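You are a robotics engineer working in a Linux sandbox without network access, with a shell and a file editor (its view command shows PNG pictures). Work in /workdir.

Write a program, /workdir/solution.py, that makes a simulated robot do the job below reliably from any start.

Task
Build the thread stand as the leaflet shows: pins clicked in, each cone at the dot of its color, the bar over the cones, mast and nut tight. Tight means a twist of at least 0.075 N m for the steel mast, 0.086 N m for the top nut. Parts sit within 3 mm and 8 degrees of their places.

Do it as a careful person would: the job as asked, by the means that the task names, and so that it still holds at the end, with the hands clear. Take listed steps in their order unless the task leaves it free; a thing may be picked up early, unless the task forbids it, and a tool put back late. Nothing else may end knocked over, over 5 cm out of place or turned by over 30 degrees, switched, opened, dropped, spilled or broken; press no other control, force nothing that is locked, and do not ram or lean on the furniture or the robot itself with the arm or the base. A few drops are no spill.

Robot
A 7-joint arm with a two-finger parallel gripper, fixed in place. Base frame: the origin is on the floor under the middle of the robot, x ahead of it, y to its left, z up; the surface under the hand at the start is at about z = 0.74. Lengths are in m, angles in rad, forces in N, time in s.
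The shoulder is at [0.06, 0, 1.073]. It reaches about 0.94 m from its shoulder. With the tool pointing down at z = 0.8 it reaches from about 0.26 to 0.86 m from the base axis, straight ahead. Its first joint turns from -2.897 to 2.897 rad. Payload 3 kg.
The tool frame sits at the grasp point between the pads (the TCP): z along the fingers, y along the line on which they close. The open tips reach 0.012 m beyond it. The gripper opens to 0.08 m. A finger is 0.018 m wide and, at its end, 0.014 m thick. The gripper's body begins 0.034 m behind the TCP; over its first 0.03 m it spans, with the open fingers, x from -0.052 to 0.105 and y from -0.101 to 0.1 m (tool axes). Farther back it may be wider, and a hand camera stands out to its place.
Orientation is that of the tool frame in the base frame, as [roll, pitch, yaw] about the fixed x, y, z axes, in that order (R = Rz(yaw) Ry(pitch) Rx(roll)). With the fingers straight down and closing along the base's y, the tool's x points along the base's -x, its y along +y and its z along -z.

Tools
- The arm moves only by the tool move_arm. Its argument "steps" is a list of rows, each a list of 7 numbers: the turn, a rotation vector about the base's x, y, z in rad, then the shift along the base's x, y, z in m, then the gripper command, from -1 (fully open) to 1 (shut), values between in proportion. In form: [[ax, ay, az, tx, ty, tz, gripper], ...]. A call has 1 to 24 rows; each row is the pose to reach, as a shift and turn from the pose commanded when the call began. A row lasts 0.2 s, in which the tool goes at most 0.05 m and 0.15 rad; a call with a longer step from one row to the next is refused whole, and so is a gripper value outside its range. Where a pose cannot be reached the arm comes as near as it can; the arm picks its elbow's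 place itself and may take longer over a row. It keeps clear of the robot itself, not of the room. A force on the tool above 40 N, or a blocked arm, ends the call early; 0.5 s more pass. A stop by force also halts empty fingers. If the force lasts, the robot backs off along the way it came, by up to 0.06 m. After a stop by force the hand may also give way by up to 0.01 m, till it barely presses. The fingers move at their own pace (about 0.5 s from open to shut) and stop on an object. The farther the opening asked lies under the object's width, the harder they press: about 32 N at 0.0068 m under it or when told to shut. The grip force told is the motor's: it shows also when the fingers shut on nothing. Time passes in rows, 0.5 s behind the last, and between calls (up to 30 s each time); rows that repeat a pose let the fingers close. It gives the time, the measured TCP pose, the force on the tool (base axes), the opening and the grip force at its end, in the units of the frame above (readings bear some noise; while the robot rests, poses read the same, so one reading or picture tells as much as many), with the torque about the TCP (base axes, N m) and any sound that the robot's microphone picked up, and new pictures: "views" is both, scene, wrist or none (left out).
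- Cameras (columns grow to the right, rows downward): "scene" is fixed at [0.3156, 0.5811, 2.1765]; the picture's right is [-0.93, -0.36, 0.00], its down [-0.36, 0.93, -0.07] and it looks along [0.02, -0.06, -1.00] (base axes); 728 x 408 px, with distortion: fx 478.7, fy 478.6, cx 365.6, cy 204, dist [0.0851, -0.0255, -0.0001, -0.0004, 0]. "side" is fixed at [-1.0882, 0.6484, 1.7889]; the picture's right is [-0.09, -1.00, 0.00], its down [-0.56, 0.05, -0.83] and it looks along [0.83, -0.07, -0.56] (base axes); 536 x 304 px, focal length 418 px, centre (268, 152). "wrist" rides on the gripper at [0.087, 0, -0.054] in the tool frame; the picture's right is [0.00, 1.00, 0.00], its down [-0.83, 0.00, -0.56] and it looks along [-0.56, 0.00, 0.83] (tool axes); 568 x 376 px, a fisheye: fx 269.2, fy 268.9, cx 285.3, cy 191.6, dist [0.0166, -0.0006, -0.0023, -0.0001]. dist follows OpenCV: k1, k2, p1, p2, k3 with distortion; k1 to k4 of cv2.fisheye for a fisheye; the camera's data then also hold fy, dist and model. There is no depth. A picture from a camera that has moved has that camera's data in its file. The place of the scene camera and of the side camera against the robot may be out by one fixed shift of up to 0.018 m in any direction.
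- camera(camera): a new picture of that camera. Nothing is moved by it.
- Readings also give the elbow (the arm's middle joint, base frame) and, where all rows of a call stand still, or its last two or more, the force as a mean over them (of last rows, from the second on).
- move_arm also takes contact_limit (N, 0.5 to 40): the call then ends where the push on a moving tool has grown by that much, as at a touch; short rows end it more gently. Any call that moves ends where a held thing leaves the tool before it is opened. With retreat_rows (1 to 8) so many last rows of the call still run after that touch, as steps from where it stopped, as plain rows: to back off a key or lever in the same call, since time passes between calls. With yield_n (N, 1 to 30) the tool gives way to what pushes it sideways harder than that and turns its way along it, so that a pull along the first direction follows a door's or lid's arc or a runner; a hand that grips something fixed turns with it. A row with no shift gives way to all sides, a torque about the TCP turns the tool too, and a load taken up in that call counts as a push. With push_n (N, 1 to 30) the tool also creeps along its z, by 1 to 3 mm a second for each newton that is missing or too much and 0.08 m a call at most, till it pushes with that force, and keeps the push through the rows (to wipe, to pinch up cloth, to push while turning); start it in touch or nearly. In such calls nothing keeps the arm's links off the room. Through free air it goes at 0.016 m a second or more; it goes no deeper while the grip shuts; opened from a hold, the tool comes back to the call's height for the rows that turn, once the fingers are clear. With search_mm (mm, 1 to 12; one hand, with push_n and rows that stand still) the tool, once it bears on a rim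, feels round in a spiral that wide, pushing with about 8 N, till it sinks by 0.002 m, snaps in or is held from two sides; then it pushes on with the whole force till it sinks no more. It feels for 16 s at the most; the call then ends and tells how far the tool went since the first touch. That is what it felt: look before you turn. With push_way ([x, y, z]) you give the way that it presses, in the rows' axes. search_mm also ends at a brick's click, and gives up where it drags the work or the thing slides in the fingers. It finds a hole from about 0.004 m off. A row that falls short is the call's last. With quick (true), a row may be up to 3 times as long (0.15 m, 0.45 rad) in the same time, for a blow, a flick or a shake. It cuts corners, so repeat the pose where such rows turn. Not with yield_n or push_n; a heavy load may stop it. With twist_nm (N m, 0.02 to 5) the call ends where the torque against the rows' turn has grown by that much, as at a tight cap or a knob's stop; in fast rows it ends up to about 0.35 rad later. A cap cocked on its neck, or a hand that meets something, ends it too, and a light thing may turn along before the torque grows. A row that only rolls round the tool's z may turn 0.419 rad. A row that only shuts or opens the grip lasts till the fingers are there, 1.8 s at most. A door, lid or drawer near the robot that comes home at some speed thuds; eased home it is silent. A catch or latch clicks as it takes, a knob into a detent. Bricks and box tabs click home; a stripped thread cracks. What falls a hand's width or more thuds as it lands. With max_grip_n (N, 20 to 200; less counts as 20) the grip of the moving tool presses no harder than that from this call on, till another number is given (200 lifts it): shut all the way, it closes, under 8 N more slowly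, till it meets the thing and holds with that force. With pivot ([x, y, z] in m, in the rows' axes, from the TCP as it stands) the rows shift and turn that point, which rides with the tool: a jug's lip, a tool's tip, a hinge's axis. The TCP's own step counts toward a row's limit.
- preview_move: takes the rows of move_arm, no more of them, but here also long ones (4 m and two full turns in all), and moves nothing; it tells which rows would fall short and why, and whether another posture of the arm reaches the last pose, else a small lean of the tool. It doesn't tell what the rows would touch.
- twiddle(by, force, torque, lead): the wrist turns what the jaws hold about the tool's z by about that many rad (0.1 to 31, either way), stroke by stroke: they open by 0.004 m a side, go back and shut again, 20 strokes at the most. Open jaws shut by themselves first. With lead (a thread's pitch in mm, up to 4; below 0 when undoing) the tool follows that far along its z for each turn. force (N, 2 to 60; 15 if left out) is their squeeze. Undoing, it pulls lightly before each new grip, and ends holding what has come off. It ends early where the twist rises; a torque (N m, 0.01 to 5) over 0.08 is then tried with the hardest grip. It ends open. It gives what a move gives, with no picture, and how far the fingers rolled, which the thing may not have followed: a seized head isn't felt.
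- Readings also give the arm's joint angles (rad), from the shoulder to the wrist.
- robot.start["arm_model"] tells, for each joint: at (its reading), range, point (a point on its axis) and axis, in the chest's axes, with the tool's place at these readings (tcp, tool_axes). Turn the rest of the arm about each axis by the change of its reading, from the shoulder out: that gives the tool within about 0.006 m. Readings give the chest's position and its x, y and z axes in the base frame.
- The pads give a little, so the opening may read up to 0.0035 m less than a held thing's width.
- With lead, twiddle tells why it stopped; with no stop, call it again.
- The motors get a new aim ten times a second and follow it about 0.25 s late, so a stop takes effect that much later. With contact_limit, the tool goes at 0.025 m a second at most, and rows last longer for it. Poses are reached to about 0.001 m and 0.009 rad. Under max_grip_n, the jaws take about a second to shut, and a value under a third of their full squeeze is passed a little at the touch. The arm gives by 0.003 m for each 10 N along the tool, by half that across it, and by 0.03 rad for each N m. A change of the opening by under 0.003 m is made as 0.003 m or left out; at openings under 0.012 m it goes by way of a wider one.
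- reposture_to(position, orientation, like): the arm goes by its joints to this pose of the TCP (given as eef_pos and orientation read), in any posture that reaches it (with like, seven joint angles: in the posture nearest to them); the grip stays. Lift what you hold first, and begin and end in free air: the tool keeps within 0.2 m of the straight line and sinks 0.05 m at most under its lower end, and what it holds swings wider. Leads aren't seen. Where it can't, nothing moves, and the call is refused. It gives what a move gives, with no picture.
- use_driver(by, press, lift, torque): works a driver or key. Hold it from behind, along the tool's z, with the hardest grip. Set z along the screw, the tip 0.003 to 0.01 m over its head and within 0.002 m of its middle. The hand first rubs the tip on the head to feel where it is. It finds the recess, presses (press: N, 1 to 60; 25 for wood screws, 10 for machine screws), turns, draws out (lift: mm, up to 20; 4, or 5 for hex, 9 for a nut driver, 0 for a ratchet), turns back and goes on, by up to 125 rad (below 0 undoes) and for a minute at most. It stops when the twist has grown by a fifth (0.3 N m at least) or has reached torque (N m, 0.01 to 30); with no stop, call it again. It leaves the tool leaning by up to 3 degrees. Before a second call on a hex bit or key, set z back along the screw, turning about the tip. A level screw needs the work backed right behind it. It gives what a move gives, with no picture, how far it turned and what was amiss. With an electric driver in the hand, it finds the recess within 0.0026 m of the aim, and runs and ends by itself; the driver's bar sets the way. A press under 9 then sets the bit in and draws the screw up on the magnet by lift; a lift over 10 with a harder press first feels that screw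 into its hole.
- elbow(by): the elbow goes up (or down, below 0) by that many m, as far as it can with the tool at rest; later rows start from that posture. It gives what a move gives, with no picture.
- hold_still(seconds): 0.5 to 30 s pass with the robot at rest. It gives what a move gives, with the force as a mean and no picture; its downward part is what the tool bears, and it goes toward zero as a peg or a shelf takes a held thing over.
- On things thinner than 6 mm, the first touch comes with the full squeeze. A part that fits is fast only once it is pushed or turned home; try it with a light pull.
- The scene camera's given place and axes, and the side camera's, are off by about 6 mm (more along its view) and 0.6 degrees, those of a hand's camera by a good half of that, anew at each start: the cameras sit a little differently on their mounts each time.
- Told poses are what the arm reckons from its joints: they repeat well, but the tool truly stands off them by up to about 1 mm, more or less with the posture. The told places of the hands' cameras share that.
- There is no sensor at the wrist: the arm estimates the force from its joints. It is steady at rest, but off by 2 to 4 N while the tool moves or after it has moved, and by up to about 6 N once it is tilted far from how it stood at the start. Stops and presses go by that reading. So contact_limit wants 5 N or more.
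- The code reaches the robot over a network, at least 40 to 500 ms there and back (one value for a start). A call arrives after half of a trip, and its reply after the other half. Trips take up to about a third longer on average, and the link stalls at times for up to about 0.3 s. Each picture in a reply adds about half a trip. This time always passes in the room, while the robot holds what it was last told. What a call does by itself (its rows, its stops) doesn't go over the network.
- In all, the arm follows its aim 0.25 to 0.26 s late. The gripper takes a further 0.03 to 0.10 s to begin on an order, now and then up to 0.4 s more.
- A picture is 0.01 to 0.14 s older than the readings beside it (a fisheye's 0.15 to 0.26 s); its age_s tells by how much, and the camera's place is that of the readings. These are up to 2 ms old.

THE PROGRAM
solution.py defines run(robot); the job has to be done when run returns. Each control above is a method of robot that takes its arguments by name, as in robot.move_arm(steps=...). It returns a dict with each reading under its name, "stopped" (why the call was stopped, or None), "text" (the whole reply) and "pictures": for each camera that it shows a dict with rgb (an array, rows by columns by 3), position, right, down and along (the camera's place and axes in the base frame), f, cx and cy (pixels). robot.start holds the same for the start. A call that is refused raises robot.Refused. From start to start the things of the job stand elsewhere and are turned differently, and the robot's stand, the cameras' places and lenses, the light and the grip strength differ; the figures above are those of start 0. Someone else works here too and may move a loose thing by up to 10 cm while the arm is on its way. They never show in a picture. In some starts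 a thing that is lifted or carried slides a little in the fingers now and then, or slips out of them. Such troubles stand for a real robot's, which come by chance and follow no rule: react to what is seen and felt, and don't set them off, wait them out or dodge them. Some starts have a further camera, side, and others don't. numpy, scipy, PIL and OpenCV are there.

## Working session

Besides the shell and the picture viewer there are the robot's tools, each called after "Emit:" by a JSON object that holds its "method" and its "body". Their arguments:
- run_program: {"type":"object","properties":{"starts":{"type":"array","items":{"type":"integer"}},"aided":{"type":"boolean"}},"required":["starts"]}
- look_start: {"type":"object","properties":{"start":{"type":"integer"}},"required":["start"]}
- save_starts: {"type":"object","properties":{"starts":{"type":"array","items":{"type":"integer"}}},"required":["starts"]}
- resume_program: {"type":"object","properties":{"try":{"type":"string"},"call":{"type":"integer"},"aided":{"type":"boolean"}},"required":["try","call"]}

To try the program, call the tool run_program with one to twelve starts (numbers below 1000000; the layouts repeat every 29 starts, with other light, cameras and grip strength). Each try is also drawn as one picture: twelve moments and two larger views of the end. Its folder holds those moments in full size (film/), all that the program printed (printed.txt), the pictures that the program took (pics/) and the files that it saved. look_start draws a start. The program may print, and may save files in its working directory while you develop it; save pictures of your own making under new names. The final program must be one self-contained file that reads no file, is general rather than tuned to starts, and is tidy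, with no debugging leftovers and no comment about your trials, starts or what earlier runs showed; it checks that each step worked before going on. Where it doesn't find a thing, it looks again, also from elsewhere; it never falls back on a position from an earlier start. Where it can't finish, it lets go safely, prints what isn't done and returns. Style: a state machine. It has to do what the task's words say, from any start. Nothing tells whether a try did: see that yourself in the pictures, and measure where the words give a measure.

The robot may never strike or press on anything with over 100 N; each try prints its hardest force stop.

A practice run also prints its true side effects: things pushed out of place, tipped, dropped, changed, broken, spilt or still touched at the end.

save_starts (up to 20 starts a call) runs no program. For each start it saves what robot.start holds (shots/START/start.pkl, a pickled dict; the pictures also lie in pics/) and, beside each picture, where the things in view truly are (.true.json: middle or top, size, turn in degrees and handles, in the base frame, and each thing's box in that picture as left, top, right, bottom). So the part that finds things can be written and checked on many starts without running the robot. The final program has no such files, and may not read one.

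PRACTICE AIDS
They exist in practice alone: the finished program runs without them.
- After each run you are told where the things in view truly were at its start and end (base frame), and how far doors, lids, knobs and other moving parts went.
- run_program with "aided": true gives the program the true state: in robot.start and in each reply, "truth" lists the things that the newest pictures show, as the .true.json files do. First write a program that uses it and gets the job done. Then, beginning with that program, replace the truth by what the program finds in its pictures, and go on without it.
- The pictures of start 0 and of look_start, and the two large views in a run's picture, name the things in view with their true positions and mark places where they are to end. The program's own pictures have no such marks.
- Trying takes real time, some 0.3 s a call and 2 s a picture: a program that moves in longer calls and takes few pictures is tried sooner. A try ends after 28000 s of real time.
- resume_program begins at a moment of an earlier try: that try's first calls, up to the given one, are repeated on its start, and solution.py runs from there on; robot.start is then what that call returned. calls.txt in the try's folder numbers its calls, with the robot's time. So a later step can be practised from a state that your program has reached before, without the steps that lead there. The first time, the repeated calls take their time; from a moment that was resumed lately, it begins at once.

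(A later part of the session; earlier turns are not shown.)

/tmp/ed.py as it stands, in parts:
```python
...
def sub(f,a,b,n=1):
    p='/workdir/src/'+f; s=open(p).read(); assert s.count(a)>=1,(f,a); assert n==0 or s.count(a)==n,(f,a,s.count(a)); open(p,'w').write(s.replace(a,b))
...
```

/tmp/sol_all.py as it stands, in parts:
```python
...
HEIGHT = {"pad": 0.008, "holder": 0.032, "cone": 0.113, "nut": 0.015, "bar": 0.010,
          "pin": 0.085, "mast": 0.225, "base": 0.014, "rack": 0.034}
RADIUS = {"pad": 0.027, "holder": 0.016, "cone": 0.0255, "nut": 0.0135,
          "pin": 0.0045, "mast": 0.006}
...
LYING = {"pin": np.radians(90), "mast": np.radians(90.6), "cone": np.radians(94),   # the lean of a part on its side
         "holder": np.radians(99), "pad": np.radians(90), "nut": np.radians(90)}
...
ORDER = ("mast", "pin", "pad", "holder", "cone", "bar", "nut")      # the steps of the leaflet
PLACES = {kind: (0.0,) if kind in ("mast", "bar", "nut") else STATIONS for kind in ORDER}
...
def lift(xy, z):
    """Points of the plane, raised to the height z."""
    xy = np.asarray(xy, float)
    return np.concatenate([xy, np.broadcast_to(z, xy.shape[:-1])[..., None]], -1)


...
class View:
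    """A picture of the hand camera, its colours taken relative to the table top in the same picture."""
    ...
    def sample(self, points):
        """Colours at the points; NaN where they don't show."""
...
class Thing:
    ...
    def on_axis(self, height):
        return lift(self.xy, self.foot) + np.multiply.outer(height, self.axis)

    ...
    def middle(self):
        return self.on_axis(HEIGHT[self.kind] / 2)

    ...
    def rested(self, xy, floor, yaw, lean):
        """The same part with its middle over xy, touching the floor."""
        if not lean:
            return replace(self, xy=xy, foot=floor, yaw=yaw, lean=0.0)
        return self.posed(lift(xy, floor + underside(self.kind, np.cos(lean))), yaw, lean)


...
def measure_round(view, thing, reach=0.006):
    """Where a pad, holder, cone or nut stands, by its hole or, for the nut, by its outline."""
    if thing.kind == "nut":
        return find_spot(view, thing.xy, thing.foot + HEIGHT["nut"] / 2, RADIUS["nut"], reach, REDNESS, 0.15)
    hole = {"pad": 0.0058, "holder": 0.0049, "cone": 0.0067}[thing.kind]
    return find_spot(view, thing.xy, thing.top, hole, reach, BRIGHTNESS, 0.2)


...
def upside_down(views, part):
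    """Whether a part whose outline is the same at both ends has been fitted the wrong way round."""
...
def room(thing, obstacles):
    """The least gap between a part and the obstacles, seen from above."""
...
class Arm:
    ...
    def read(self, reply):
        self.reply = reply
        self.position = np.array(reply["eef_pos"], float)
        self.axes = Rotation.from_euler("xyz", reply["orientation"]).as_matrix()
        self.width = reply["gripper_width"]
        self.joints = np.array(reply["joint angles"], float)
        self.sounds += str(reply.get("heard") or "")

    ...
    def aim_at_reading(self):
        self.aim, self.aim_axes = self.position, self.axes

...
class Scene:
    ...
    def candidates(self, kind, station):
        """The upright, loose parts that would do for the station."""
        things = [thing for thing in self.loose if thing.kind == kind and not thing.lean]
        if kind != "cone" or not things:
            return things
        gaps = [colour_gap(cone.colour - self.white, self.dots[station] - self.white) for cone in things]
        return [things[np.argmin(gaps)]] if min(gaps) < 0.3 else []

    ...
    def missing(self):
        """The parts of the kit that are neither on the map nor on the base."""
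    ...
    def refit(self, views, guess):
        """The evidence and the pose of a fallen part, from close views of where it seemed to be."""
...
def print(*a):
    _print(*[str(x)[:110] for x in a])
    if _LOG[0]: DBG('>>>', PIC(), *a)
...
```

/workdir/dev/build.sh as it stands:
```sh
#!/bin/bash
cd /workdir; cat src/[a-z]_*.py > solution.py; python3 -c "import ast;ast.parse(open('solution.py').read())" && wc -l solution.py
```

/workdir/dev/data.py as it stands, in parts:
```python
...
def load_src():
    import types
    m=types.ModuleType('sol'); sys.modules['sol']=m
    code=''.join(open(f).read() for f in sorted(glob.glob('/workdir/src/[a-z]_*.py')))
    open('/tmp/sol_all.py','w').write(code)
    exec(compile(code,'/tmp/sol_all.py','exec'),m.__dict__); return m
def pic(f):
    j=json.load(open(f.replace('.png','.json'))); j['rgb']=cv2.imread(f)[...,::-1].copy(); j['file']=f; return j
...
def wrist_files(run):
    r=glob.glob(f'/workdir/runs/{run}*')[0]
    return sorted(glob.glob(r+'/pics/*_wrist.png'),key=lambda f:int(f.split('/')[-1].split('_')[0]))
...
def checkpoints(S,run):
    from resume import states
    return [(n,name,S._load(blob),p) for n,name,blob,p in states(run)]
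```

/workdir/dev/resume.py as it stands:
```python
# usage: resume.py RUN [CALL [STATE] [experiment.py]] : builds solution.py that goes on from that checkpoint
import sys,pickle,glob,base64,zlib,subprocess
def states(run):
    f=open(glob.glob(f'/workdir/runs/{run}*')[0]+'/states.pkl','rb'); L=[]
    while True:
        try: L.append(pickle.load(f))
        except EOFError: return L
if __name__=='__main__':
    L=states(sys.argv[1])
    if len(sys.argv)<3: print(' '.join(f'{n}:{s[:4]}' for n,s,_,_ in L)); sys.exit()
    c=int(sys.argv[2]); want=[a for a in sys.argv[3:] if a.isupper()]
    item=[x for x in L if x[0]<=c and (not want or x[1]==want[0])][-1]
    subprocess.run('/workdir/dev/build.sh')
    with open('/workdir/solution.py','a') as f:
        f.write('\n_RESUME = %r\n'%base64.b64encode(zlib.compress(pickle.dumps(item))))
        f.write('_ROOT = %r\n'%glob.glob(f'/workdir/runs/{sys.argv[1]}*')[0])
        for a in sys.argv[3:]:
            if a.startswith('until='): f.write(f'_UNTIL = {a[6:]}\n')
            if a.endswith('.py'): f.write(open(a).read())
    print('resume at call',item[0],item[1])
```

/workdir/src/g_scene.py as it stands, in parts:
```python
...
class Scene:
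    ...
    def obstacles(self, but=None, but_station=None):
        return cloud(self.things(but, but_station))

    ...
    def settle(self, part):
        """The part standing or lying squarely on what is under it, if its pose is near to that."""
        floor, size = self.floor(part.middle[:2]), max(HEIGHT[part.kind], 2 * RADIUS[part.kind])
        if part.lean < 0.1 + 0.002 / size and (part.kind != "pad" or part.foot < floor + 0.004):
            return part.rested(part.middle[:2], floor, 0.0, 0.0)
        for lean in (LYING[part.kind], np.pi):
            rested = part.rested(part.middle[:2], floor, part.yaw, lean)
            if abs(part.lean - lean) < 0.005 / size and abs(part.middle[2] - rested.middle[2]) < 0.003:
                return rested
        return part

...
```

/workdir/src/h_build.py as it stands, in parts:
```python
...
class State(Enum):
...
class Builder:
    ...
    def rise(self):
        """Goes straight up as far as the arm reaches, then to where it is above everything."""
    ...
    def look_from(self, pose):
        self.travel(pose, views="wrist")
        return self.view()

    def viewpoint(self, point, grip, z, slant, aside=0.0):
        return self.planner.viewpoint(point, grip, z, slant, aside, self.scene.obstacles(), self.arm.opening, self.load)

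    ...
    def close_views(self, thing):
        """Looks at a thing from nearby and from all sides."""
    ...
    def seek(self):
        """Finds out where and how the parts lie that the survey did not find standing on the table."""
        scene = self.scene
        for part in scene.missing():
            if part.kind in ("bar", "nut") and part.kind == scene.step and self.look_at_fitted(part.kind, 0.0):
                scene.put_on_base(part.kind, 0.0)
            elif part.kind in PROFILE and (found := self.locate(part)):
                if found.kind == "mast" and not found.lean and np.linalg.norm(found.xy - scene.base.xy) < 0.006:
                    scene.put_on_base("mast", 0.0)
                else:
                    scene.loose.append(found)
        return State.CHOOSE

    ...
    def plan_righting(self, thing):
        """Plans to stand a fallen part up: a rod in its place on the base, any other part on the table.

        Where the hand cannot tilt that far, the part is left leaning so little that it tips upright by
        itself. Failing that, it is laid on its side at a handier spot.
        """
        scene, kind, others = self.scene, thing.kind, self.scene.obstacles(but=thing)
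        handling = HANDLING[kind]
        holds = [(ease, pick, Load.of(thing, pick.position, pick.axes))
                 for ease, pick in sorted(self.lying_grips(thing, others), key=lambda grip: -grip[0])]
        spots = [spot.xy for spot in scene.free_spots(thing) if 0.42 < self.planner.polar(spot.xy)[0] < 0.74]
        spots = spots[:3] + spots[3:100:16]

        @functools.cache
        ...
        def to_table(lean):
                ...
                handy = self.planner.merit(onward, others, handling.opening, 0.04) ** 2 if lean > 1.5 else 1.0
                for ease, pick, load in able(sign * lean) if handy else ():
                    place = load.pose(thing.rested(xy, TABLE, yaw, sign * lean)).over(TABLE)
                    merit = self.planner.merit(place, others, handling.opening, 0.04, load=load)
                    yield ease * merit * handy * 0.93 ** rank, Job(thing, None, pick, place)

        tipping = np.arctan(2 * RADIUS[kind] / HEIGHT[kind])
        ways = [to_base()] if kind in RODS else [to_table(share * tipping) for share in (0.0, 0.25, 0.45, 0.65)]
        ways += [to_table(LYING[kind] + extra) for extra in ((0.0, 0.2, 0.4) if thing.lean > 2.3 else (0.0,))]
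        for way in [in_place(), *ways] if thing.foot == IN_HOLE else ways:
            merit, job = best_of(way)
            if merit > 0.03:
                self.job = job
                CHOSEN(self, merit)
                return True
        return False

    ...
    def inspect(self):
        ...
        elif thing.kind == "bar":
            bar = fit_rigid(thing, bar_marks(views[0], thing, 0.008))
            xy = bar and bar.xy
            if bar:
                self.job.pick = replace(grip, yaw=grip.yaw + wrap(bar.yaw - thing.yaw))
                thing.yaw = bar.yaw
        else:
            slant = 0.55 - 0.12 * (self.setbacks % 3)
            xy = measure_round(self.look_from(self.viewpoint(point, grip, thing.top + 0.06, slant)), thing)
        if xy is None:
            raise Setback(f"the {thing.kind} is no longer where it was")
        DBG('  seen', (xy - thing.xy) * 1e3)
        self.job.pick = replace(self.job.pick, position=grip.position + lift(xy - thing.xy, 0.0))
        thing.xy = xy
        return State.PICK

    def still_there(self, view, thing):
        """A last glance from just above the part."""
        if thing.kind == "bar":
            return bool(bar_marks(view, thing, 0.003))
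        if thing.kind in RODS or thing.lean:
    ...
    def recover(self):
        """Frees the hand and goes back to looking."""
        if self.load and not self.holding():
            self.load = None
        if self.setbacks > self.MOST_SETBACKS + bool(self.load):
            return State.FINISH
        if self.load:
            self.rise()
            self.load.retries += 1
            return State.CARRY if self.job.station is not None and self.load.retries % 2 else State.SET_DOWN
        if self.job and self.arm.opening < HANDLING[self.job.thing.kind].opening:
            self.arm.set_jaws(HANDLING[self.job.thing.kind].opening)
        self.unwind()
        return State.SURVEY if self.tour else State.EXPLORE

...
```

View /workdir/v/a.png

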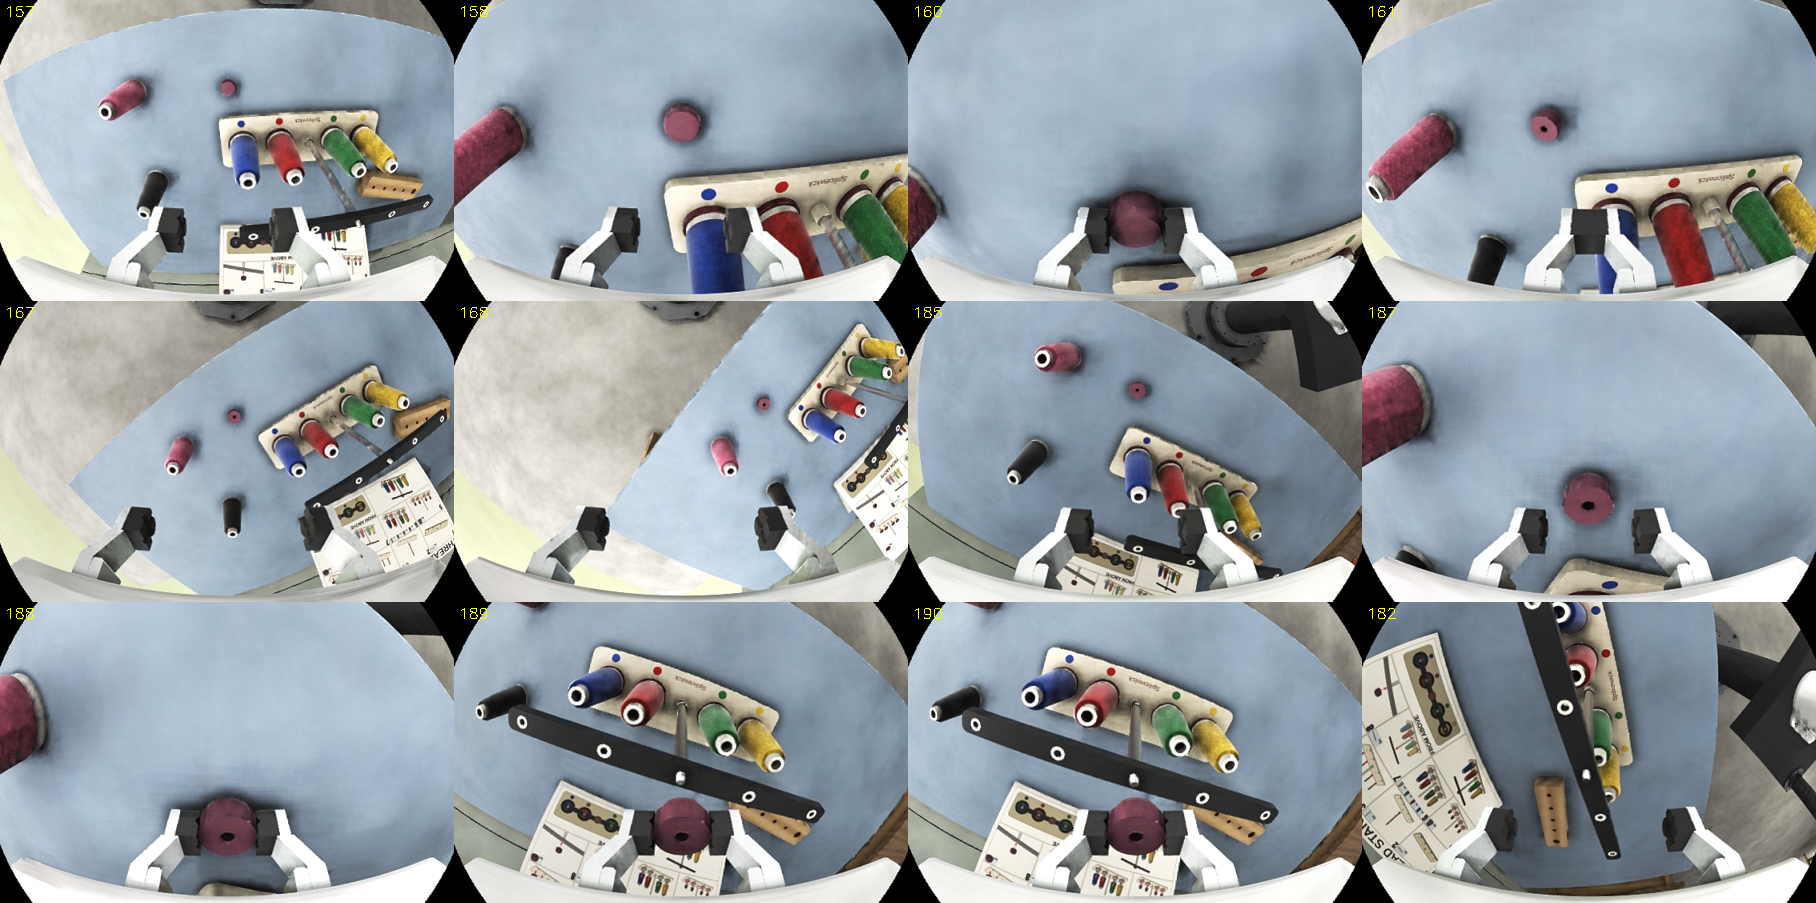

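```bash
cd /workdir && cat src/d_seek.py && sed -n 1,135p src/c_find.py; tail -22 runs/051_start218/calls.txt | tr '\n' ';'; N=$(ls runs/051_start218/pics/*_wrist.png | wc -l); python3 dev/pv.py 051_start218 4 0.8 $((N-4)) $((N-3)) $((N-2)) $((N-1))
```

```text
# ---------------------------------------------------------------- parts that have fallen

def tinted(part, colours):
    """From 0 to 1: how much the colours are those of the part."""
    light, warmth, redness = np.moveaxis(colours, -1, 0)
    if part.kind == "cone":
        return ramp(np.linalg.norm((colours - part.colour) * [0.3, 1, 1], axis=-1), 0.6, 0.4)
    if part.kind in DISCS:
        return ramp(redness, 0.25, 0.45) * ramp(warmth - redness, 0.35, 0.2)
    return (ramp(light, -1.1, -0.8) * ramp(warmth, 0.05, 0.12) * ramp(warmth, 0.6, 0.45)
            * ramp(np.abs(redness - 0.1), 0.2, 0.12))


def outline(kind, centres, axes, camera):
    """Points round a part's outline as the camera would see it, and the way outward at each.

    First come pairs along the sides, then two pairs where the sides would run on, then the two ends.
    """
    length = HEIGHT[kind]
    heights = np.linspace(0.002, length - 0.002, 2 if kind in DISCS else 5 + int(min(length, 0.11) / 0.012))
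    radii = np.interp(np.r_[heights, 0.12 * length, 0.88 * length], *PROFILE[kind])
    across = unit(np.cross(axes, centres - camera))
    points, normals = [], []
    for (height, radius), side in itertools.product(zip([*heights, -0.015, length + 0.015], radii), (-1, 1)):
        points.append(centres + (height - length / 2) * axes + side * radius * across)
        normals.append(side * across)
    for end, radius in ((-1, PROFILE[kind][1][0]), (1, PROFILE[kind][1][-1])):
        hub = centres + end * length / 2 * axes
        ray = unit(hub - camera)
        along = (axes * ray).sum(-1, keepdims=True)
        for cosine, sine in heading(np.array([0.5, 1.05, np.pi / 2, np.pi - 1.05, np.pi - 0.5])):
            spoke = cosine * across - end * np.sign(along) * sine * np.cross(across, axes)
            # From nearly straight above, a disc's near rim hides the far one.
            hidden = (kind in DISCS) & (end * along > 0) & (((camera - hub) * spoke).sum(-1, keepdims=True) < radius)
            points.append(hub + radius * spoke - hidden * end * length * axes)
            normals.append(unit(np.abs(along) * cosine * across + end * sine * unit(axes - along * ray)))
    return np.array(points), np.array(normals)


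def outline_evidence(view, part, centres, axes, blur):
    """How well the view shows the part in each of the poses, from 0 to 1; NaN where it is out of sight."""
    points, normals = outline(part.kind, centres, axes, view.position)
    reach = np.maximum(blur, 0.005 * np.linalg.norm(points - view.position, axis=-1, keepdims=True))
    inner, outer, beyond = view.sample(points + np.multiply.outer([-1, 1, 3], reach * normals))
    step, slope = (np.tanh(np.linalg.norm((outer - other) * [1, 2, 1], axis=-1) / 0.4) for other in (inner, beyond))
    edge = step - 0.6 * slope
    shown, edge = np.isfinite(edge).mean(0), np.nan_to_num(edge)
    match = np.r_[edge[:-14], edge[-10:]].mean(0) / np.maximum(shown, 0.8)
    if part.kind in DISCS:
        core = centres + 0.65 * (points[-10:] - centres)
    else:
        core = centres + np.multiply.outer(np.linspace(-0.3, 0.3, 5) * HEIGHT[part.kind], axes)
        match -= 0.5 * np.maximum(edge[-14:-10], 0).mean(0)
    tint = (np.nan_to_num(tinted(part, view.sample(core)), nan=0.5) * view.is_new(core)).mean(0)
    return np.where(shown > 0.6, tint * match, np.nan)


def pose_evidence(views, part, centres, axes, blur):
    """The mean evidence in the better half of the views that have the part in sight, or in the best four."""
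    evidence = np.array([outline_evidence(view, part, centres, axes, blur) for view in views])
    shown = np.isfinite(evidence).sum(0)
    count = np.maximum((shown + 1) // 2, np.clip(shown, 3, 4))
    best_first = -np.sort(-np.nan_to_num(evidence), 0)
    return (best_first * (np.arange(len(views))[:, None] < count)).sum(0) / count


def underside(kind, rise):
    """How far a part reaches below its middle, when its axis has this upward share."""
    heights, radii = np.array(PROFILE[kind])
    return (np.multiply.outer(rise, HEIGHT[kind] / 2 - heights)
            + np.multiply.outer(np.sqrt(np.maximum(1 - rise ** 2, 0)), radii)).max(-1)


def resting_poses(kind, places, yaws, random):
    """For each yaw, a pose (middle, axis) in which a part could have come to rest at one of the places."""
    count = len(yaws)
    leans = [np.full(count, LYING[kind]), random.normal(LYING[kind], 0.25, count),
             random.uniform(0, np.pi, count), np.zeros(count)]
    leans = np.choose(random.choice(4, count, p=[0.45, 0.25, 0.2, 0.1]), leans)
    axes = lift(np.sin(leans)[:, None] * heading(yaws), np.cos(leans))
    return random.choice(places, count) + np.outer(underside(kind, axes[:, 2]), UP), axes


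BREEDING = (    # for each round: the blur of the edges, how many poses are kept, and how far their offspring spread
    (0.0025, 150, 0.004), (0.0025, 100, 0.003), (0.002, 60, 0.002), (0.0015, 40, 0.002), (0.001, 30, 0.001),
    (0.0, 20, 0.001), (0.0, 20, 0.0005), (0.0, 20, 0.0003), (0.0, 20, 0.0),
)


def fit_outline(views, part, centres, axes, allowed, random, softness):
    """Breeds the poses that match the views best. Gives pairs (evidence, part), one for each place, the best first."""
    kind = part.kind
    for blur, kept, spread in BREEDING:
        free = allowed(centres, axes)
        if not free.any():
            return []
        centres, axes = centres[free], axes[free]
        batches = [slice(first, first + 5000) for first in range(0, len(centres), 5000)]
        evidence = np.concatenate([pose_evidence(views, part, centres[batch], axes[batch], softness * blur)
                                   for batch in batches])
        chosen = []
        for index in np.argsort(-evidence)[:2000]:
            near = np.linalg.norm(centres[chosen] - centres[index], axis=1) < 0.02
            rivals = np.sum(near & (axes[chosen] @ axes[index] > 0))
            if len(chosen) < kept and rivals < (kept // 10 if spread else 1):
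                chosen.append(index)
        if not spread:
            break
        brood = (len(chosen), 3000 // kept)
        noise = random.normal(size=(2, *brood, 3)) * random.uniform(0, spread, (*brood, 1))
        noise[:, :, 0] = 0.0
        centres, axes = centres[chosen, None], axes[chosen, None]
        centres = (centres + noise[0] + noise[0, ..., :1] * axes * HEIGHT[kind] / 0.04).reshape(-1, 3)
        axes = unit(axes + noise[1] / max(HEIGHT[kind] / 2, RADIUS[kind]))
        axes[:, 1::10] *= -1
        axes = axes.reshape(-1, 3)
    return [(evidence[index], part.posed(centres[index], np.arctan2(y, x), np.arccos(z)))
            for index, (x, y, z) in zip(chosen, axes[chosen])]


def upside_down(views, part):
    """Whether a part whose outline is the same at both ends has been fitted the wrong way round."""
    def hole(height, outward):
        face, across = part.on_axis(height), lift(heading(part.yaw + np.pi / 2), 0.0)
        samples = [view.sample(face + np.outer([0.0, 0.009, -0.009], across)) for view in views
                   if unit(view.position - face) @ outward > 0.25]
        contrasts = [np.linalg.norm(colours[0] - colours[1:].mean(0)) - 0.45 for colours in samples]
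        return np.nan_to_num(contrasts).sum()

    if part.kind == "nut":
        return hole(HEIGHT["nut"], part.axis) > hole(0.0, -part.axis)
    return part.kind == "pad" and part.lean > np.pi / 2

# ---------------------------------------------------------------- finding the parts

@dataclass(eq=False)
class Thing:
    kind: str
    xy: np.ndarray
    yaw: float = 0.0
    foot: float = TABLE                     # height of its underside
    colour: np.ndarray = None
    lean: float = 0.0                       # of its axis, from the upright toward its yaw
    origin: "Thing" = None                  # of a fallen part: how it stood at first

    @property
    def axis(self):
        return lift(np.sin(self.lean) * heading(self.yaw), np.cos(self.lean))

    def on_axis(self, height):
        return lift(self.xy, self.foot) + np.multiply.outer(height, self.axis)

    def at(self, along, across=0.0):
        """A point given in the thing's own axes."""
        return self.xy + np.stack(np.broadcast_arrays(along, across), -1) @ turn2(self.yaw).T

    def own(self, xy):
        """A point of the table, in the thing's own axes."""
        return (xy - self.xy) @ turn2(self.yaw)

    def covers(self, xy, margin):
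        """Whether the point lies on this base, rack, bar or leaflet, or within the margin round it."""
        along, across = self.own(xy).T
        if self.kind == "leaflet":
            return (np.abs(along) < LEAFLET_SIZE[0] / 2 + margin) & (-margin < across) & (across < 0.4)
        return (np.abs(along) < SIZE[self.kind][0] / 2 + margin) & (np.abs(across) < SIZE[self.kind][1] / 2 + margin)

    @property
    def top(self):
        return self.foot + HEIGHT[self.kind] * max(np.cos(self.lean), 0) + RADIUS.get(self.kind, 0) * np.sin(self.lean)

    @property
    def middle(self):
        return self.on_axis(HEIGHT[self.kind] / 2)

    @property
    def rims(self):
        """Points round both ends of a round part."""
        heights, radii = PROFILE[self.kind]
        across = lift(heading(self.yaw + np.pi / 2), 0.0)
        ring = circle(16) @ np.array([across, np.cross(self.axis, across)])
        return np.concatenate([self.on_axis(heights[end]) + radii[end] * ring for end in (0, -2, -1)])

    def posed(self, middle, yaw, lean):
        """The same part in another pose."""
        foot = middle - HEIGHT[self.kind] / 2 * replace(self, yaw=yaw, lean=lean).axis
        return replace(self, xy=foot[:2], foot=foot[2], yaw=yaw, lean=lean)

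    def rested(self, xy, floor, yaw, lean):
        """The same part with its middle over xy, touching the floor."""
        if not lean:
            return replace(self, xy=xy, foot=floor, yaw=yaw, lean=0.0)
        return self.posed(lift(xy, floor + underside(self.kind, np.cos(lean))), yaw, lean)


SIGHT_HEIGHT = {"pad": 0.006, "holder": 0.032, "cone": 0.113, "nut": 0.009}


def likeness(kind, ring):
    """Above 0 where a round part of this kind shows. ring(r) gives the colours round each place."""
    centre = ring(0.0)[0]
    if kind == "cone":
        tube, yarn = ring(0.009)[..., 0], ring(0.015)[..., 0]
        dimmest = np.sort(tube, 0)[1]
        return np.minimum.reduce([dimmest - centre[..., 0] - 0.6, dimmest + 0.15,
                                  tube.mean(0) - yarn.mean(0) - 0.2])
    if kind == "holder":
        rim, around = ring(0.008), ring(0.034)
        grey = rim.mean(0)
        table = np.sort(around[..., 1], 0)[2]
        return np.minimum.reduce([rim[..., 0].min(0) - centre[..., 0] - 0.4, grey[..., 0] + 0.9,
                                  10 * (grey[..., 1] - 0.06), 10 * (0.45 - grey[..., 1]),
                                  10 * (0.3 - np.abs(grey[..., 2])), 10 * (0.14 - table)])
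    if kind == "pad":
        felt, around = ring(0.019), ring(0.036)[..., 2]
        return np.minimum(felt[..., 2].min(0) - np.maximum(np.sort(around, 0)[-2], 0.1) - 0.2,
                          felt[..., 0].mean(0) - centre[..., 0] - 0.1)
    cap, around = ring(0.007), ring(0.025)[..., 2]
    return np.minimum(cap[..., 2].min(0) - np.maximum(np.sort(around, 0)[-2], 0.1) - 0.15,
                      centre[..., 0] - cap[..., 0].mean(0) + 0.3)


def sightings(view, kind, near=None, reach=0.4, foot=TABLE):
    """Places where one view shows a round part of this kind, the likeliest first."""
    cell, z = 0.002, foot + SIGHT_HEIGHT[kind]
    near = view.position[:2] if near is None else near
    steps = np.arange(-reach - 0.04, reach + 0.04, cell)
    places = np.dstack(np.meshgrid(steps, steps)) + near
    colours = view.sample(lift(places, z))

    def ring(radius):
        shifts = np.round(circle(8) * radius / cell).astype(int) if radius else [(0, 0)]
        return np.array([np.roll(colours, (-dy, -dx), (0, 1)) for dx, dy in shifts])

    score = np.nan_to_num(likeness(kind, ring), nan=-1.0)
    score[np.abs(places - near).max(-1) > reach] = -1.0
    count, labels = cv2.connectedComponents((score > 0).astype(np.uint8))
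    found = []
    for label in range(1, count):
        weights = score[labels == label]
        found.append((weights.max(), weights @ places[labels == label] / weights.sum()))
    return [xy for _, xy in sorted(found, key=lambda item: -item[0])]


def faces(view, points):
    """Whether the view looks steeply enough at the points, and has them all in the picture."""
    offset = points - view.position
    steep = np.linalg.norm(offset[..., :2], axis=-1) < -1.1 * offset[..., 2]
    return bool(np.all(steep & view.project(points)[1]))


def ramp(values, low, high):
    return np.clip((values - low) / (high - low), 0.0, 1.0)


def material(kind, colours):
    """From 0 to 1: how much the colours are those of the plate, the leaflet, the rack or the bar."""
    light, warmth, redness = np.moveaxis(colours, -1, 0)
    if kind == "rack":
        return (ramp(warmth, 0.4, 0.55) * ramp(warmth, 1.25, 1.1) * ramp(redness, 0.6, 0.5)
                * ramp(light, -0.8, -0.6))
    if kind == "bar":
        return ramp(light, -0.25, -0.6) * ramp(np.abs(redness), 0.45, 0.3) * ramp(warmth, -0.1, 0.05)
    return ramp(light, 0.0, 0.2) * ramp(warmth, 0.06, 0.16) * ramp(warmth, 0.7, 0.55)


def table_outline(plan):
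1084 3493.7 s move_arm;1085 3495.2 s move_arm;1086 3512.7 s move_arm;1087 3514.1 s move_arm;1088 3520.7 s move_arm;1089 3521.8 s move_arm;1090 3525.0 s move_arm;1091 3526.5 s elbow;1092 3528.0 s move_arm;1093 3529.5 s move_arm;1094 3530.8 s move_arm;1095 3532.1 s move_arm;1096 3533.4 s move_arm;1097 3535.1 s move_arm;1098 3536.6 s move_arm;1099 3554.1 s move_arm;1100 3555.5 s move_arm;1101 3556.9 s move_arm;1102 3558.7 s move_arm;1103 3564.7 s move_arm;1104 3565.8 s move_arm;1105 3568.6 s move_arm;
```

View /workdir/v/a.png

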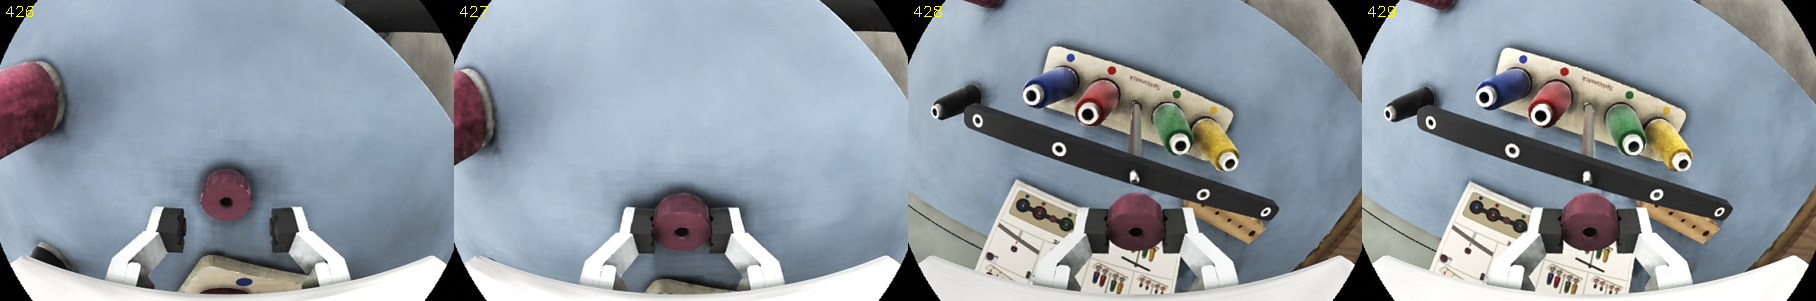

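```bash
cd /workdir && python3 - <<'E'
import sys; sys.path.insert(0,'dev')
from ed import *
sub('h_build.py',"""            xy = measure_round(self.look_from(self.viewpoint(point, grip, thing.top + 0.06, slant)), thing)
""","""            views = [self.look_from(self.viewpoint(point, grip, thing.top + 0.06, slant))]
            xy = measure_round(views[0], thing)
""")
sub('h_build.py',"""        thing.xy = xy
        return State.PICK
""","""        thing.xy = xy
        if upside_down(views, thing):
            self.scene.loose.remove(thing)
            self.scene.loose.append(replace(thing, origin=thing).rested(xy, thing.foot, 0.0, np.pi))
            return State.CHOOSE
        return State.PICK
""")
sub('h_build.py',"""        if self.setbacks > self.MOST_SETBACKS + bool(self.load):
            return State.FINISH
        if self.load:
            self.rise()
            self.load.retries += 1
            return State.CARRY if self.job.station is not None and self.load.retries % 2 else State.SET_DOWN
""","""        if self.setbacks > self.MOST_SETBACKS + 3 * bool(self.load):
            return State.FINISH
        if self.load:
            self.rise()
            self.load.retries += 1
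            again = self.job.station is not None and self.load.retries % 2 and self.setbacks <= self.MOST_SETBACKS
            return State.CARRY if again else State.SET_DOWN
""")
E
cat > /tmp/nuthole.py <<'E'
import sys; sys.path.insert(0,'/workdir/dev')
from data import *
S=load_src(); S.DBG=lambda *a:None
def con(v,t):
    t.xy=S.measure_round(v,t,0.012); c=v.sample(t.on_axis(0.015)+np.outer([0,0.009,-0.009],[0,1,0])); return round(float(np.linalg.norm(c[0]-c[1:].mean(0))),2), bool(S.upside_down([v],t))
for r in sorted(glob.glob('/workdir/runs/04[58]*')+glob.glob('/workdir/runs/052*')):
    run=r.split('/')[-1]; C=checkpoints(S,run); F=wrist_files(run)
    for (n,name,b,p) in C:
        if name=='PICK' and b.job.thing.kind=='nut':
            print(run,con(S.View(pic(F[p]),b.scene.mount,b.scene.table,0.045),b.job.thing),end='; ')
b=checkpoints(S,'052_start218')[3][2]; F=wrist_files('051_start218')
print()
for i in range(162,430):
    P=pic(F[i])
    if P['position'][2]<1.0 and P['position'][2]>0.86:
        v=S.View(P,b.scene.mount,b.scene.table,0.045); 
        g=np.dstack(np.meshgrid(np.arange(0.5,0.56,0.002),np.arange(0.09,0.17,0.002))).reshape(-1,2); red=v.sample(S.lift(g,0.748))[:,2]>0.4
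        try: print(i,round(P['position'][2],3),con(v,S.Thing('nut',g[red].mean(0))),end='; ')
        except Exception as e: print(i,'x',end='; ')
E
python3 /tmp/nuthole.py
```

```text
045_start104 (0.07, False); 045_start106 (0.04, False); 045_start110 (0.03, False); 045_start112 (0.07, False); 045_start114 (0.01, False); 045_start115 (0.05, False); 045_start116 (0.02, False); 045_start118 (0.03, False); 045_start125 (0.03, False); 045_start127 (0.02, False); 048_start204 (0.03, False); 048_start206 (0.02, False); 048_start207 (0.05, False); 048_start208 (0.01, False); 048_start209 (0.07, False); 048_start210 (0.01, False); 048_start211 (0.06, False); 048_start213 (0.02, False); 048_start216 (0.05, False); 052_start221 (0.07, False); 052_start223 (0.05, False); 052_start224 (0.04, False); 
186 0.98 (2.02, True); 226 0.881 (1.58, True); 309 0.981 (1.8, True); 349 0.881 (1.14, True); 425 0.88 (1.88, True); 
```

```bash
cd /workdir && cat > /tmp/exp218.py <<'E'

def EXPERIMENT(b):
    b.arm.read(b.arm.robot.start); b.arm.aim_at_reading(); b.arm.opening = 0.08; b.setbacks = 1; b.job = None
    b.scene.fitted = [(k, x) for k in ORDER[:-1] for x in PLACES[k]]
    b.run(State.SURVEY)
E
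python3 dev/resume.py 052_start218 | cut -c1-300; python3 dev/resume.py 052_start218 30 CHOOSE until=330 /tmp/exp218.py
```

```text
0:EXPL 27:CHOO 27:INSP 31:PICK 39:CARR 42:FIT 52:TIGH 67:VERI 68:CHOO 68:INSP 71:PICK 79:CARR 81:RECO 85:SURV 111:SEEK 120:CHOO
2717 solution.py
resume at call 27 CHOOSE
```

Emit:
{"method": "resume_program", "body": {"try": "051_start218", "call": 538}}

```text
start 218: the program ran to its end; ended at 2772 s after 303 calls; force stops 0; side effects: none; picture: runs/054_start218/film.png
truly, at the start (base frame, m): thread stand base middle [0.505, 0.317, 0.754], turned -45.0 degrees; felt pad middle [0.269, 0.436, 0.744], turned 61.0 degrees; cone holder middle [0.318, 0.374, 0.756], turned -126.0 degrees; yellow thread cone middle [0.713, 0.068, 0.796], turned 110.0 degrees; felt pad middle [0.15, 0.646, 0.744], turned -18.0 degrees; cone holder middle [0.202, 0.499, 0.756], turned -35.0 degrees; green thread cone middle [0.635, 0.126, 0.796], turned 105.0 degrees; felt pad middle [0.366, 0.508, 0.744], turned 9.0 degrees; cone holder middle [0.456, 0.213, 0.756], turned -39.0 degrees; red thread cone middle [0.556, 0.035, 0.796], turned -103.0 degrees; felt pad middle [0.313, 0.768, 0.744], turned -45.0 degrees; cone holder middle [0.649, 0.405, 0.756], turned 121.0 degrees; blue thread cone middle [0.755, 0.324, 0.796], turned 63.0 degrees; thread guide bar middle [0.359, 0.217, 0.745], turned -39.0 degrees; spool pin middle [0.465, 0.547, 0.788], turned -60.0 degrees; spool pin middle [0.444, 0.583, 0.788], turned -60.0 degrees
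truly, at the end (base frame, m): thread stand base middle [0.505, 0.316, 0.754], turned -45.0 degrees; felt pad middle [0.417, 0.405, 0.758], turned 66.0 degrees; cone holder middle [0.593, 0.228, 0.778], turned 159.0 degrees; yellow thread cone middle [0.417, 0.405, 0.818], turned -155.0 degrees; felt pad middle [0.544, 0.278, 0.758], turned -23.0 degrees; cone holder middle [0.544, 0.278, 0.778], turned 179.0 degrees; green thread cone middle [0.467, 0.356, 0.818], turned 90.0 degrees; felt pad middle [0.466, 0.356, 0.758], turned 31.0 degrees; cone holder middle [0.417, 0.405, 0.778], turned 17.0 degrees; red thread cone middle [0.544, 0.279, 0.818], turned 152.0 degrees; felt pad middle [0.593, 0.228, 0.758], turned 58.0 degrees; cone holder middle [0.466, 0.356, 0.778], turned 128.0 degrees; blue thread cone middle [0.592, 0.229, 0.818], turned 9.0 degrees; thread guide bar middle [0.505, 0.317, 0.964], turned 135.0 degrees; spool pin middle [0.544, 0.277, 0.787], turned -58.0 degrees; spool pin middle [0.466, 0.356, 0.787], turned -52.0 degrees
pick: the jaws did not get hold of the nut
```

```bash
cd /workdir; sed 's/base(.*leaf/leaf/' runs/054_start218/debug.txt | cut -c1-200 | grep -v unw
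```

```text
survey c53/p23 leaf(0.675,0.513,308) cone(0.785,0.149) cone(0.644,0.007) nut(0.552,0.106)
== nut 0.0 from [0.55 0.11] r 0.50 tilt -8/-8 lean 0 merit 0.72 rel 58 -> 29 
  seen [-1.63  3.22]
== cone None from [0.79 0.15] r 0.74 tilt -8/-8 lean 0 merit -0.63 rel 28 -> 29 [0.81 0.15]
  seen [-0.19  0.4 ]
  there True c61/p28
  at [-0.44 -0.11 -0.2 ] swivel 14
  grip 0.0389 44.0 c67/p29
  over [0.46 0.29 1.9 ] swivel 14
  lowered [ 0.06  0.49 -0.2 ] 
survey c106/p52 leaf(0.675,0.513,308) cone(0.815,0.150) cone(0.644,0.008) nut(0.552,0.106)
== nut 0.0 from [0.55 0.11] r 0.50 tilt -8/-8 lean 0 merit 0.71 rel 58 -> 29 
  seen [-1.67  2.73]
== cone None from [0.64 0.01] r 0.58 tilt -12/-12 lean 0 merit -0.63 rel 29 -> 29 [0.67 0.01]
  seen [-0.19  0.54]
  there True c114/p57
  at [-0.29 -0.72 -0.1 ] swivel 11
  grip 0.0381 44.1 c120/p58
  over [ 0.18 -0.08  2.8 ] swivel 12
  lowered [0.1  0.08 0.2 ] 
survey c160/p81 leaf(0.675,0.513,308) cone(0.816,0.150) cone(0.675,0.007) nut(0.552,0.105)
== nut 0.0 from [0.55 0.1 ] r 0.50 tilt -4/-4 lean 0 merit 0.78 rel 18 -> 29 
  seen [-0.73  3.18]
== nut None from [0.55 0.11] r 0.50 tilt 20/-47 lean 180 merit 0.08 rel 93 -> -78 [ 0.73 -0.14]
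  there True c166/p84
  at [ 0.76 -0.03 -0.35] swivel -3
  grip 0.027 43.9 c172/p85
  over [ 0.66 -0.22  2.57] swivel 17
  lowered [ 0.66 -0.32 -0.63] 
survey c214/p108 leaf(0.675,0.513,308) cone(0.815,0.150) cone(0.675,0.008) nut(0.735,-0.118)
== nut 0.0 from [ 0.73 -0.12] r 0.69 tilt 0/0 lean 0 merit 0.98 rel -10 -> 19 
  seen [1.85 1.56]
== nut None from [ 0.74 -0.12] r 0.69 tilt 20/-47 lean 180 merit 0.19 rel 55 -> -77 [ 0.74 -0.15]
  there True c220/p111
  at [-0.08  0.03  0.35] swivel -8
  grip 0.0266 43.8 c226/p112
  over [-0.18  0.35  2.07] swivel 9
  lowered [-0.08  0.15 -0.33] 
survey c279/p146 leaf(0.675,0.513,308) cone(0.815,0.149) cone(0.675,0.007) nut(0.738,-0.148)
== nut 0.0 from [ 0.74 -0.15] r 0.69 tilt 0/0 lean 0 merit 1.00 rel 22 -> 19 
  seen [4.19 2.13]
  redness 0.4327 12
  there True c286/p149
  at [ 0.53 -0.92 -0.2 ] swivel 19
  grip 0.0178 44.3 c292/p150
>>> c292/p150 pick: the jaws did not get hold of the nut
```

```bash
cd /workdir && python3 - <<'E'
import sys; sys.path.insert(0,'dev')
from ed import *
sub('h_build.py',"""            views = [self.look_from(self.viewpoint(point, grip, thing.top + 0.06, slant))]
            xy = measure_round(views[0], thing)
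""","""            xy = measure_round(self.look_from(self.viewpoint(point, grip, thing.top + 0.06, slant)), thing)
""")
sub('h_build.py',"""        if upside_down(views, thing):
            self.scene.loose.remove(thing)
            self.scene.loose.append(replace(thing, origin=thing).rested(xy, thing.foot, 0.0, np.pi))
            return State.CHOOSE
""","")
sub('h_build.py',"""        scene = self.scene
        for part in scene.missing():
""","""        scene = self.scene
        for nut in scene.candidates("nut", 0.0) if scene.step == "nut" else ():
            # From afar, the nut looks much the same on its side or on its head.
            scene.loose.remove(nut)
            evidence, found = scene.refit(self.close_views(nut), replace(nut, origin=nut))
            scene.loose.append(found if evidence > 0.25 and found.lean > 1.0 else nut)
        for part in scene.missing():
""")
sub('h_build.py',"""        ways += [to_table(LYING[kind] + extra) for extra in ((0.0, 0.2, 0.4) if thing.lean > 2.3 else (0.0,))]
""","""        leans = [*(LYING[kind] + np.arange(0, 0.45, 0.1)), np.pi] if thing.lean > 2.3 else [LYING[kind]]
        ways += [to_table(lean) for lean in leans]
""")
sub('h_build.py',"""        itself. Failing that, it is laid on its side at a handier spot.
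""","""        itself. Failing that, it is laid at a handier spot, on its side if that can be done.
""")
E
python3 dev/pv.py 054_start218 4 0.8 83 84 109 110 111 147 148 149; python3 dev/resume.py 054_start218 | cut -c1-900
```

```text
27:SURV 53:SEEK 53:CHOO 53:INSP 57:CHOO 57:INSP 60:PICK 68:SET_ 77:RECO 80:SURV 106:SEEK 106:CHOO 106:INSP 110:CHOO 110:INSP 113:PICK 121:SET_ 130:RECO 133:SURV 160:SEEK 160:CHOO 160:INSP 164:CHOO 164:PICK 173:SET_ 184:RECO 187:SURV 214:SEEK 214:CHOO 214:INSP 218:CHOO 218:PICK 227:SET_ 237:RECO 240:SURV 279:SEEK 279:CHOO 279:INSP 285:PICK 292:RECO 296:SURV
```

View /workdir/v/a.png

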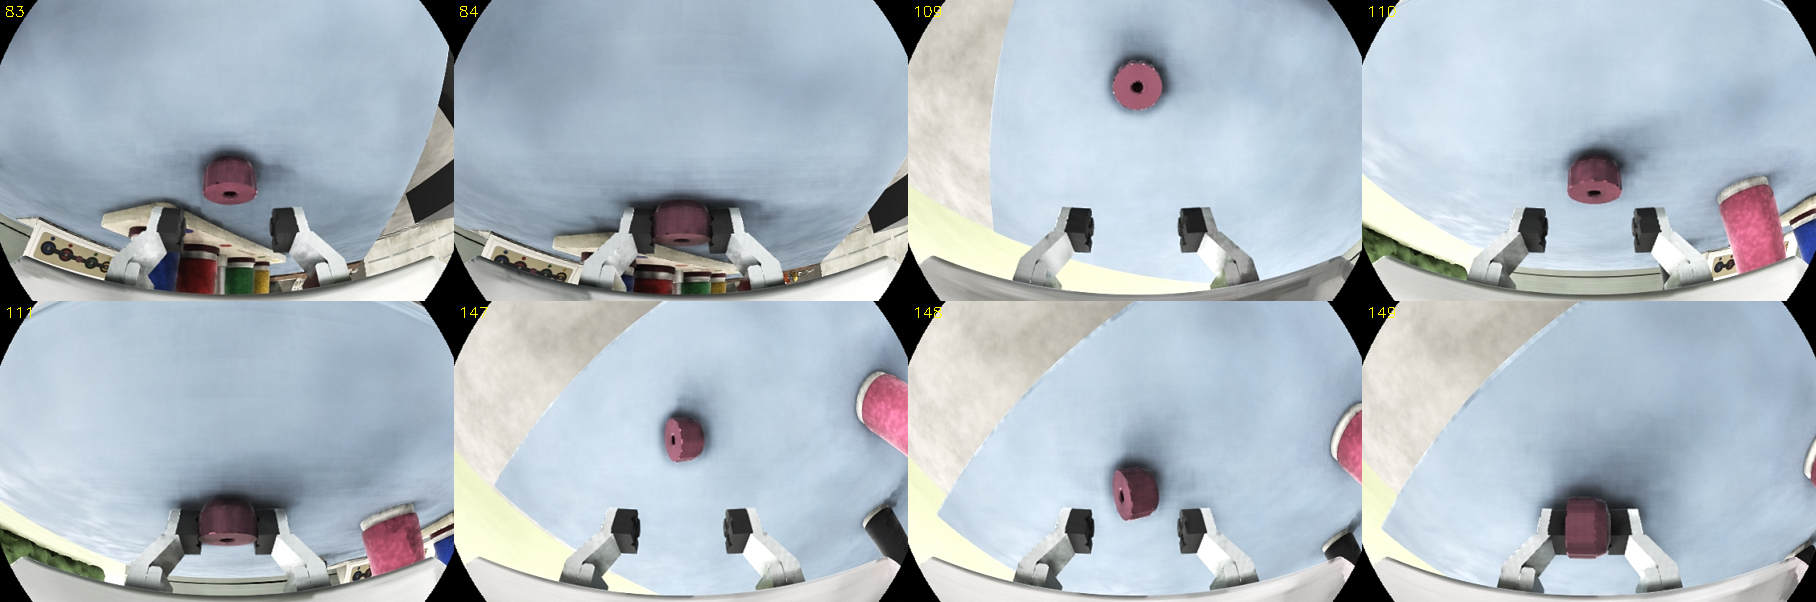

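```bash
cd /workdir && head -2 runs/054_start218/calls.txt; tail -1 runs/054_start218/calls.txt; python3 dev/resume.py 054_start218 279 SEEK until=520
```

```text
1 1.2 s move_arm
2 4.5 s move_arm
841 2771.6 s move_arm
2718 solution.py
resume at call 279 SEEK
```

Emit:
{"method": "resume_program", "body": {"try": "054_start218", "call": 790}}

```text
start 218: the program ran to its end; ended at 3494 s after 241 calls; force stops 0; side effects: none; picture: runs/055_start218/film.png
truly, at the start (base frame, m): thread stand base middle [0.505, 0.317, 0.754], turned -45.0 degrees; felt pad middle [0.269, 0.436, 0.744], turned 61.0 degrees; cone holder middle [0.318, 0.374, 0.756], turned -126.0 degrees; yellow thread cone middle [0.713, 0.068, 0.796], turned 110.0 degrees; felt pad middle [0.15, 0.646, 0.744], turned -18.0 degrees; cone holder middle [0.202, 0.499, 0.756], turned -35.0 degrees; green thread cone middle [0.635, 0.126, 0.796], turned 105.0 degrees; felt pad middle [0.366, 0.508, 0.744], turned 9.0 degrees; cone holder middle [0.456, 0.213, 0.756], turned -39.0 degrees; red thread cone middle [0.556, 0.035, 0.796], turned -103.0 degrees; felt pad middle [0.313, 0.768, 0.744], turned -45.0 degrees; cone holder middle [0.649, 0.405, 0.756], turned 121.0 degrees; blue thread cone middle [0.755, 0.324, 0.796], turned 63.0 degrees; thread guide bar middle [0.359, 0.217, 0.745], turned -39.0 degrees; spool pin middle [0.465, 0.547, 0.788], turned -60.0 degrees; spool pin middle [0.444, 0.583, 0.788], turned -60.0 degrees
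truly, at the end (base frame, m): thread stand base middle [0.505, 0.316, 0.754], turned -45.0 degrees; felt pad middle [0.417, 0.405, 0.758], turned 66.0 degrees; yellow thread cone middle [0.417, 0.405, 0.818], turned -155.0 degrees; felt pad middle [0.544, 0.278, 0.758], turned -23.0 degrees; green thread cone middle [0.467, 0.356, 0.818], turned 90.0 degrees; felt pad middle [0.466, 0.356, 0.758], turned 31.0 degrees; red thread cone middle [0.544, 0.279, 0.818], turned 152.0 degrees; felt pad middle [0.593, 0.228, 0.758], turned 58.0 degrees; blue thread cone middle [0.592, 0.229, 0.818], turned 9.0 degrees; thread guide bar middle [0.505, 0.317, 0.964], turned 135.0 degrees; steel mast middle [0.505, 0.316, 0.866], turned -93.0 degrees; top nut middle [0.758, -0.052, 0.749], turned -24.0 degrees
set_down: the nut slipped out of the fingers
```

```bash
cd /workdir; sed 's/base(.*leaf/leaf/' runs/055_start218/debug.txt | cut -c1-200 | grep -v unw
```

```text
  refit 0.5331 ([0.7368, -0.1477, 0.7543], ([ 92.18, 117.7 ]))
== nut None from [ 0.74 -0.15] r 0.69 tilt -35/-7 lean 118 merit 0.61 rel 105 -> -78 [ 0.74 -0.15]
  there True c291/p5
  at [-0.14  0.16  0.21] swivel 28
  grip 0.0263 44.3 c297/p6
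  over [-0.78 -0.11  2.26] swivel 34
  lowered [-0.78 -0.11  0.86] 
survey c351/p41 leaf(0.675,0.513,308) cone(0.675,0.007) cone(0.815,0.150)
  base 4 [-0.29  0.19  0.04]
  nut 0.0912
  base 4 [ 0.24 -0.1   0.01]
  nut 0.0962
  base 4 [ 0.03 -0.14  0.  ]
  nut 0.1019
  seek nut [((0.71), [0.736, -0.15, 0.755]), ((0.71), [0.736, -0.15, 0.755]), ((0.67), [0.739, -0.151, 0.752])]
  refit 0.4898 ([0.736, -0.1502, 0.7566], ([266.32,  82.98]))
  close c363/p48
== nut None from [ 0.74 -0.14] r 0.69 tilt -45/23 lean 83 merit 0.29 rel -82 -> 73 [0.53 0.14]
  there True c366/p49
  at [ 0.42 -0.05 -0.21] swivel 30
  grip 0.0266 44.1 c372/p50
   !! 374 move_arm thud stopped in row 8: the held thing left the tool; the commanded pose is now the measured one
>>> c375/p50 set_down: the nut slipped out of the fingers
survey c420/p86 leaf(0.675,0.513,308) cone(0.815,0.150) cone(0.675,0.007) nut(0.760,0.013)
  refit 0.5254 ([0.7574, 0.0112, 0.7567], ([-99.9 ,  81.86]))
== nut None from [0.76 0.02] r 0.70 tilt -4/-4 lean 82 merit -0.76 rel 137 -> 143 [ 0.75 -0.05]
  touch [ 1.18 -0.06 -3.29] [1.4, -1.1, 0.6] stopped in row 10: the force on the tool changed by as much as was asked; the commanded pose now lies on the row's line, as far along as the tool got
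  press [ 0.78 -0.06 -3.59] [2.7, -1.3, 2.6]
  dragged [ 0.48 -0.42 -5.59] None [2.8, -2.8, -0.3] c438/p93
survey c482/p127 leaf(0.675,0.513,308) cone(0.675,0.008) cone(0.815,0.150) nut(0.752,-0.006)
  refit 0.5534 ([0.7507, -0.0071, 0.7544], ([-95.17, 164.06]))
== nut None from [ 0.75 -0.01] r 0.69 tilt -45/12 lean 164 merit 0.12 rel -80 -> -57 [ 0.75 -0.03]
  there True c495/p132
  at [ 0.81 -0.19  0.55] swivel 15
  grip 0.0263 44.0 c501/p133
  over [ 0.15 -0.08  2.84] swivel 34
  lowered [0.34 0.12 2.44] 
```

```bash
cd /workdir && python3 - <<'E'
import sys; sys.path.insert(0,'dev')
from ed import *
sub('g_scene.py','''        """The part standing or lying squarely on what is under it, if its pose is near to that."""
        floor, size = self.floor(part.middle[:2]), max(HEIGHT[part.kind], 2 * RADIUS[part.kind])
''','''        """The part resting squarely on what is under it, if its pose is near to that or nothing could prop it."""
        floor, size = self.floor(part.middle[:2]), max(HEIGHT[part.kind], 2 * RADIUS[part.kind])
        if part.kind == "nut" and room(part, self.obstacles()) > 0.003:
            lean = min((0.0, LYING["nut"], np.pi), key=lambda lean: abs(lean - part.lean))
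            return part.rested(part.middle[:2], floor, part.yaw, lean)
''')
E
python3 dev/resume.py 052_start218 30 CHOOSE until=430 /tmp/exp218.py
```

```text
2721 solution.py
resume at call 27 CHOOSE
```

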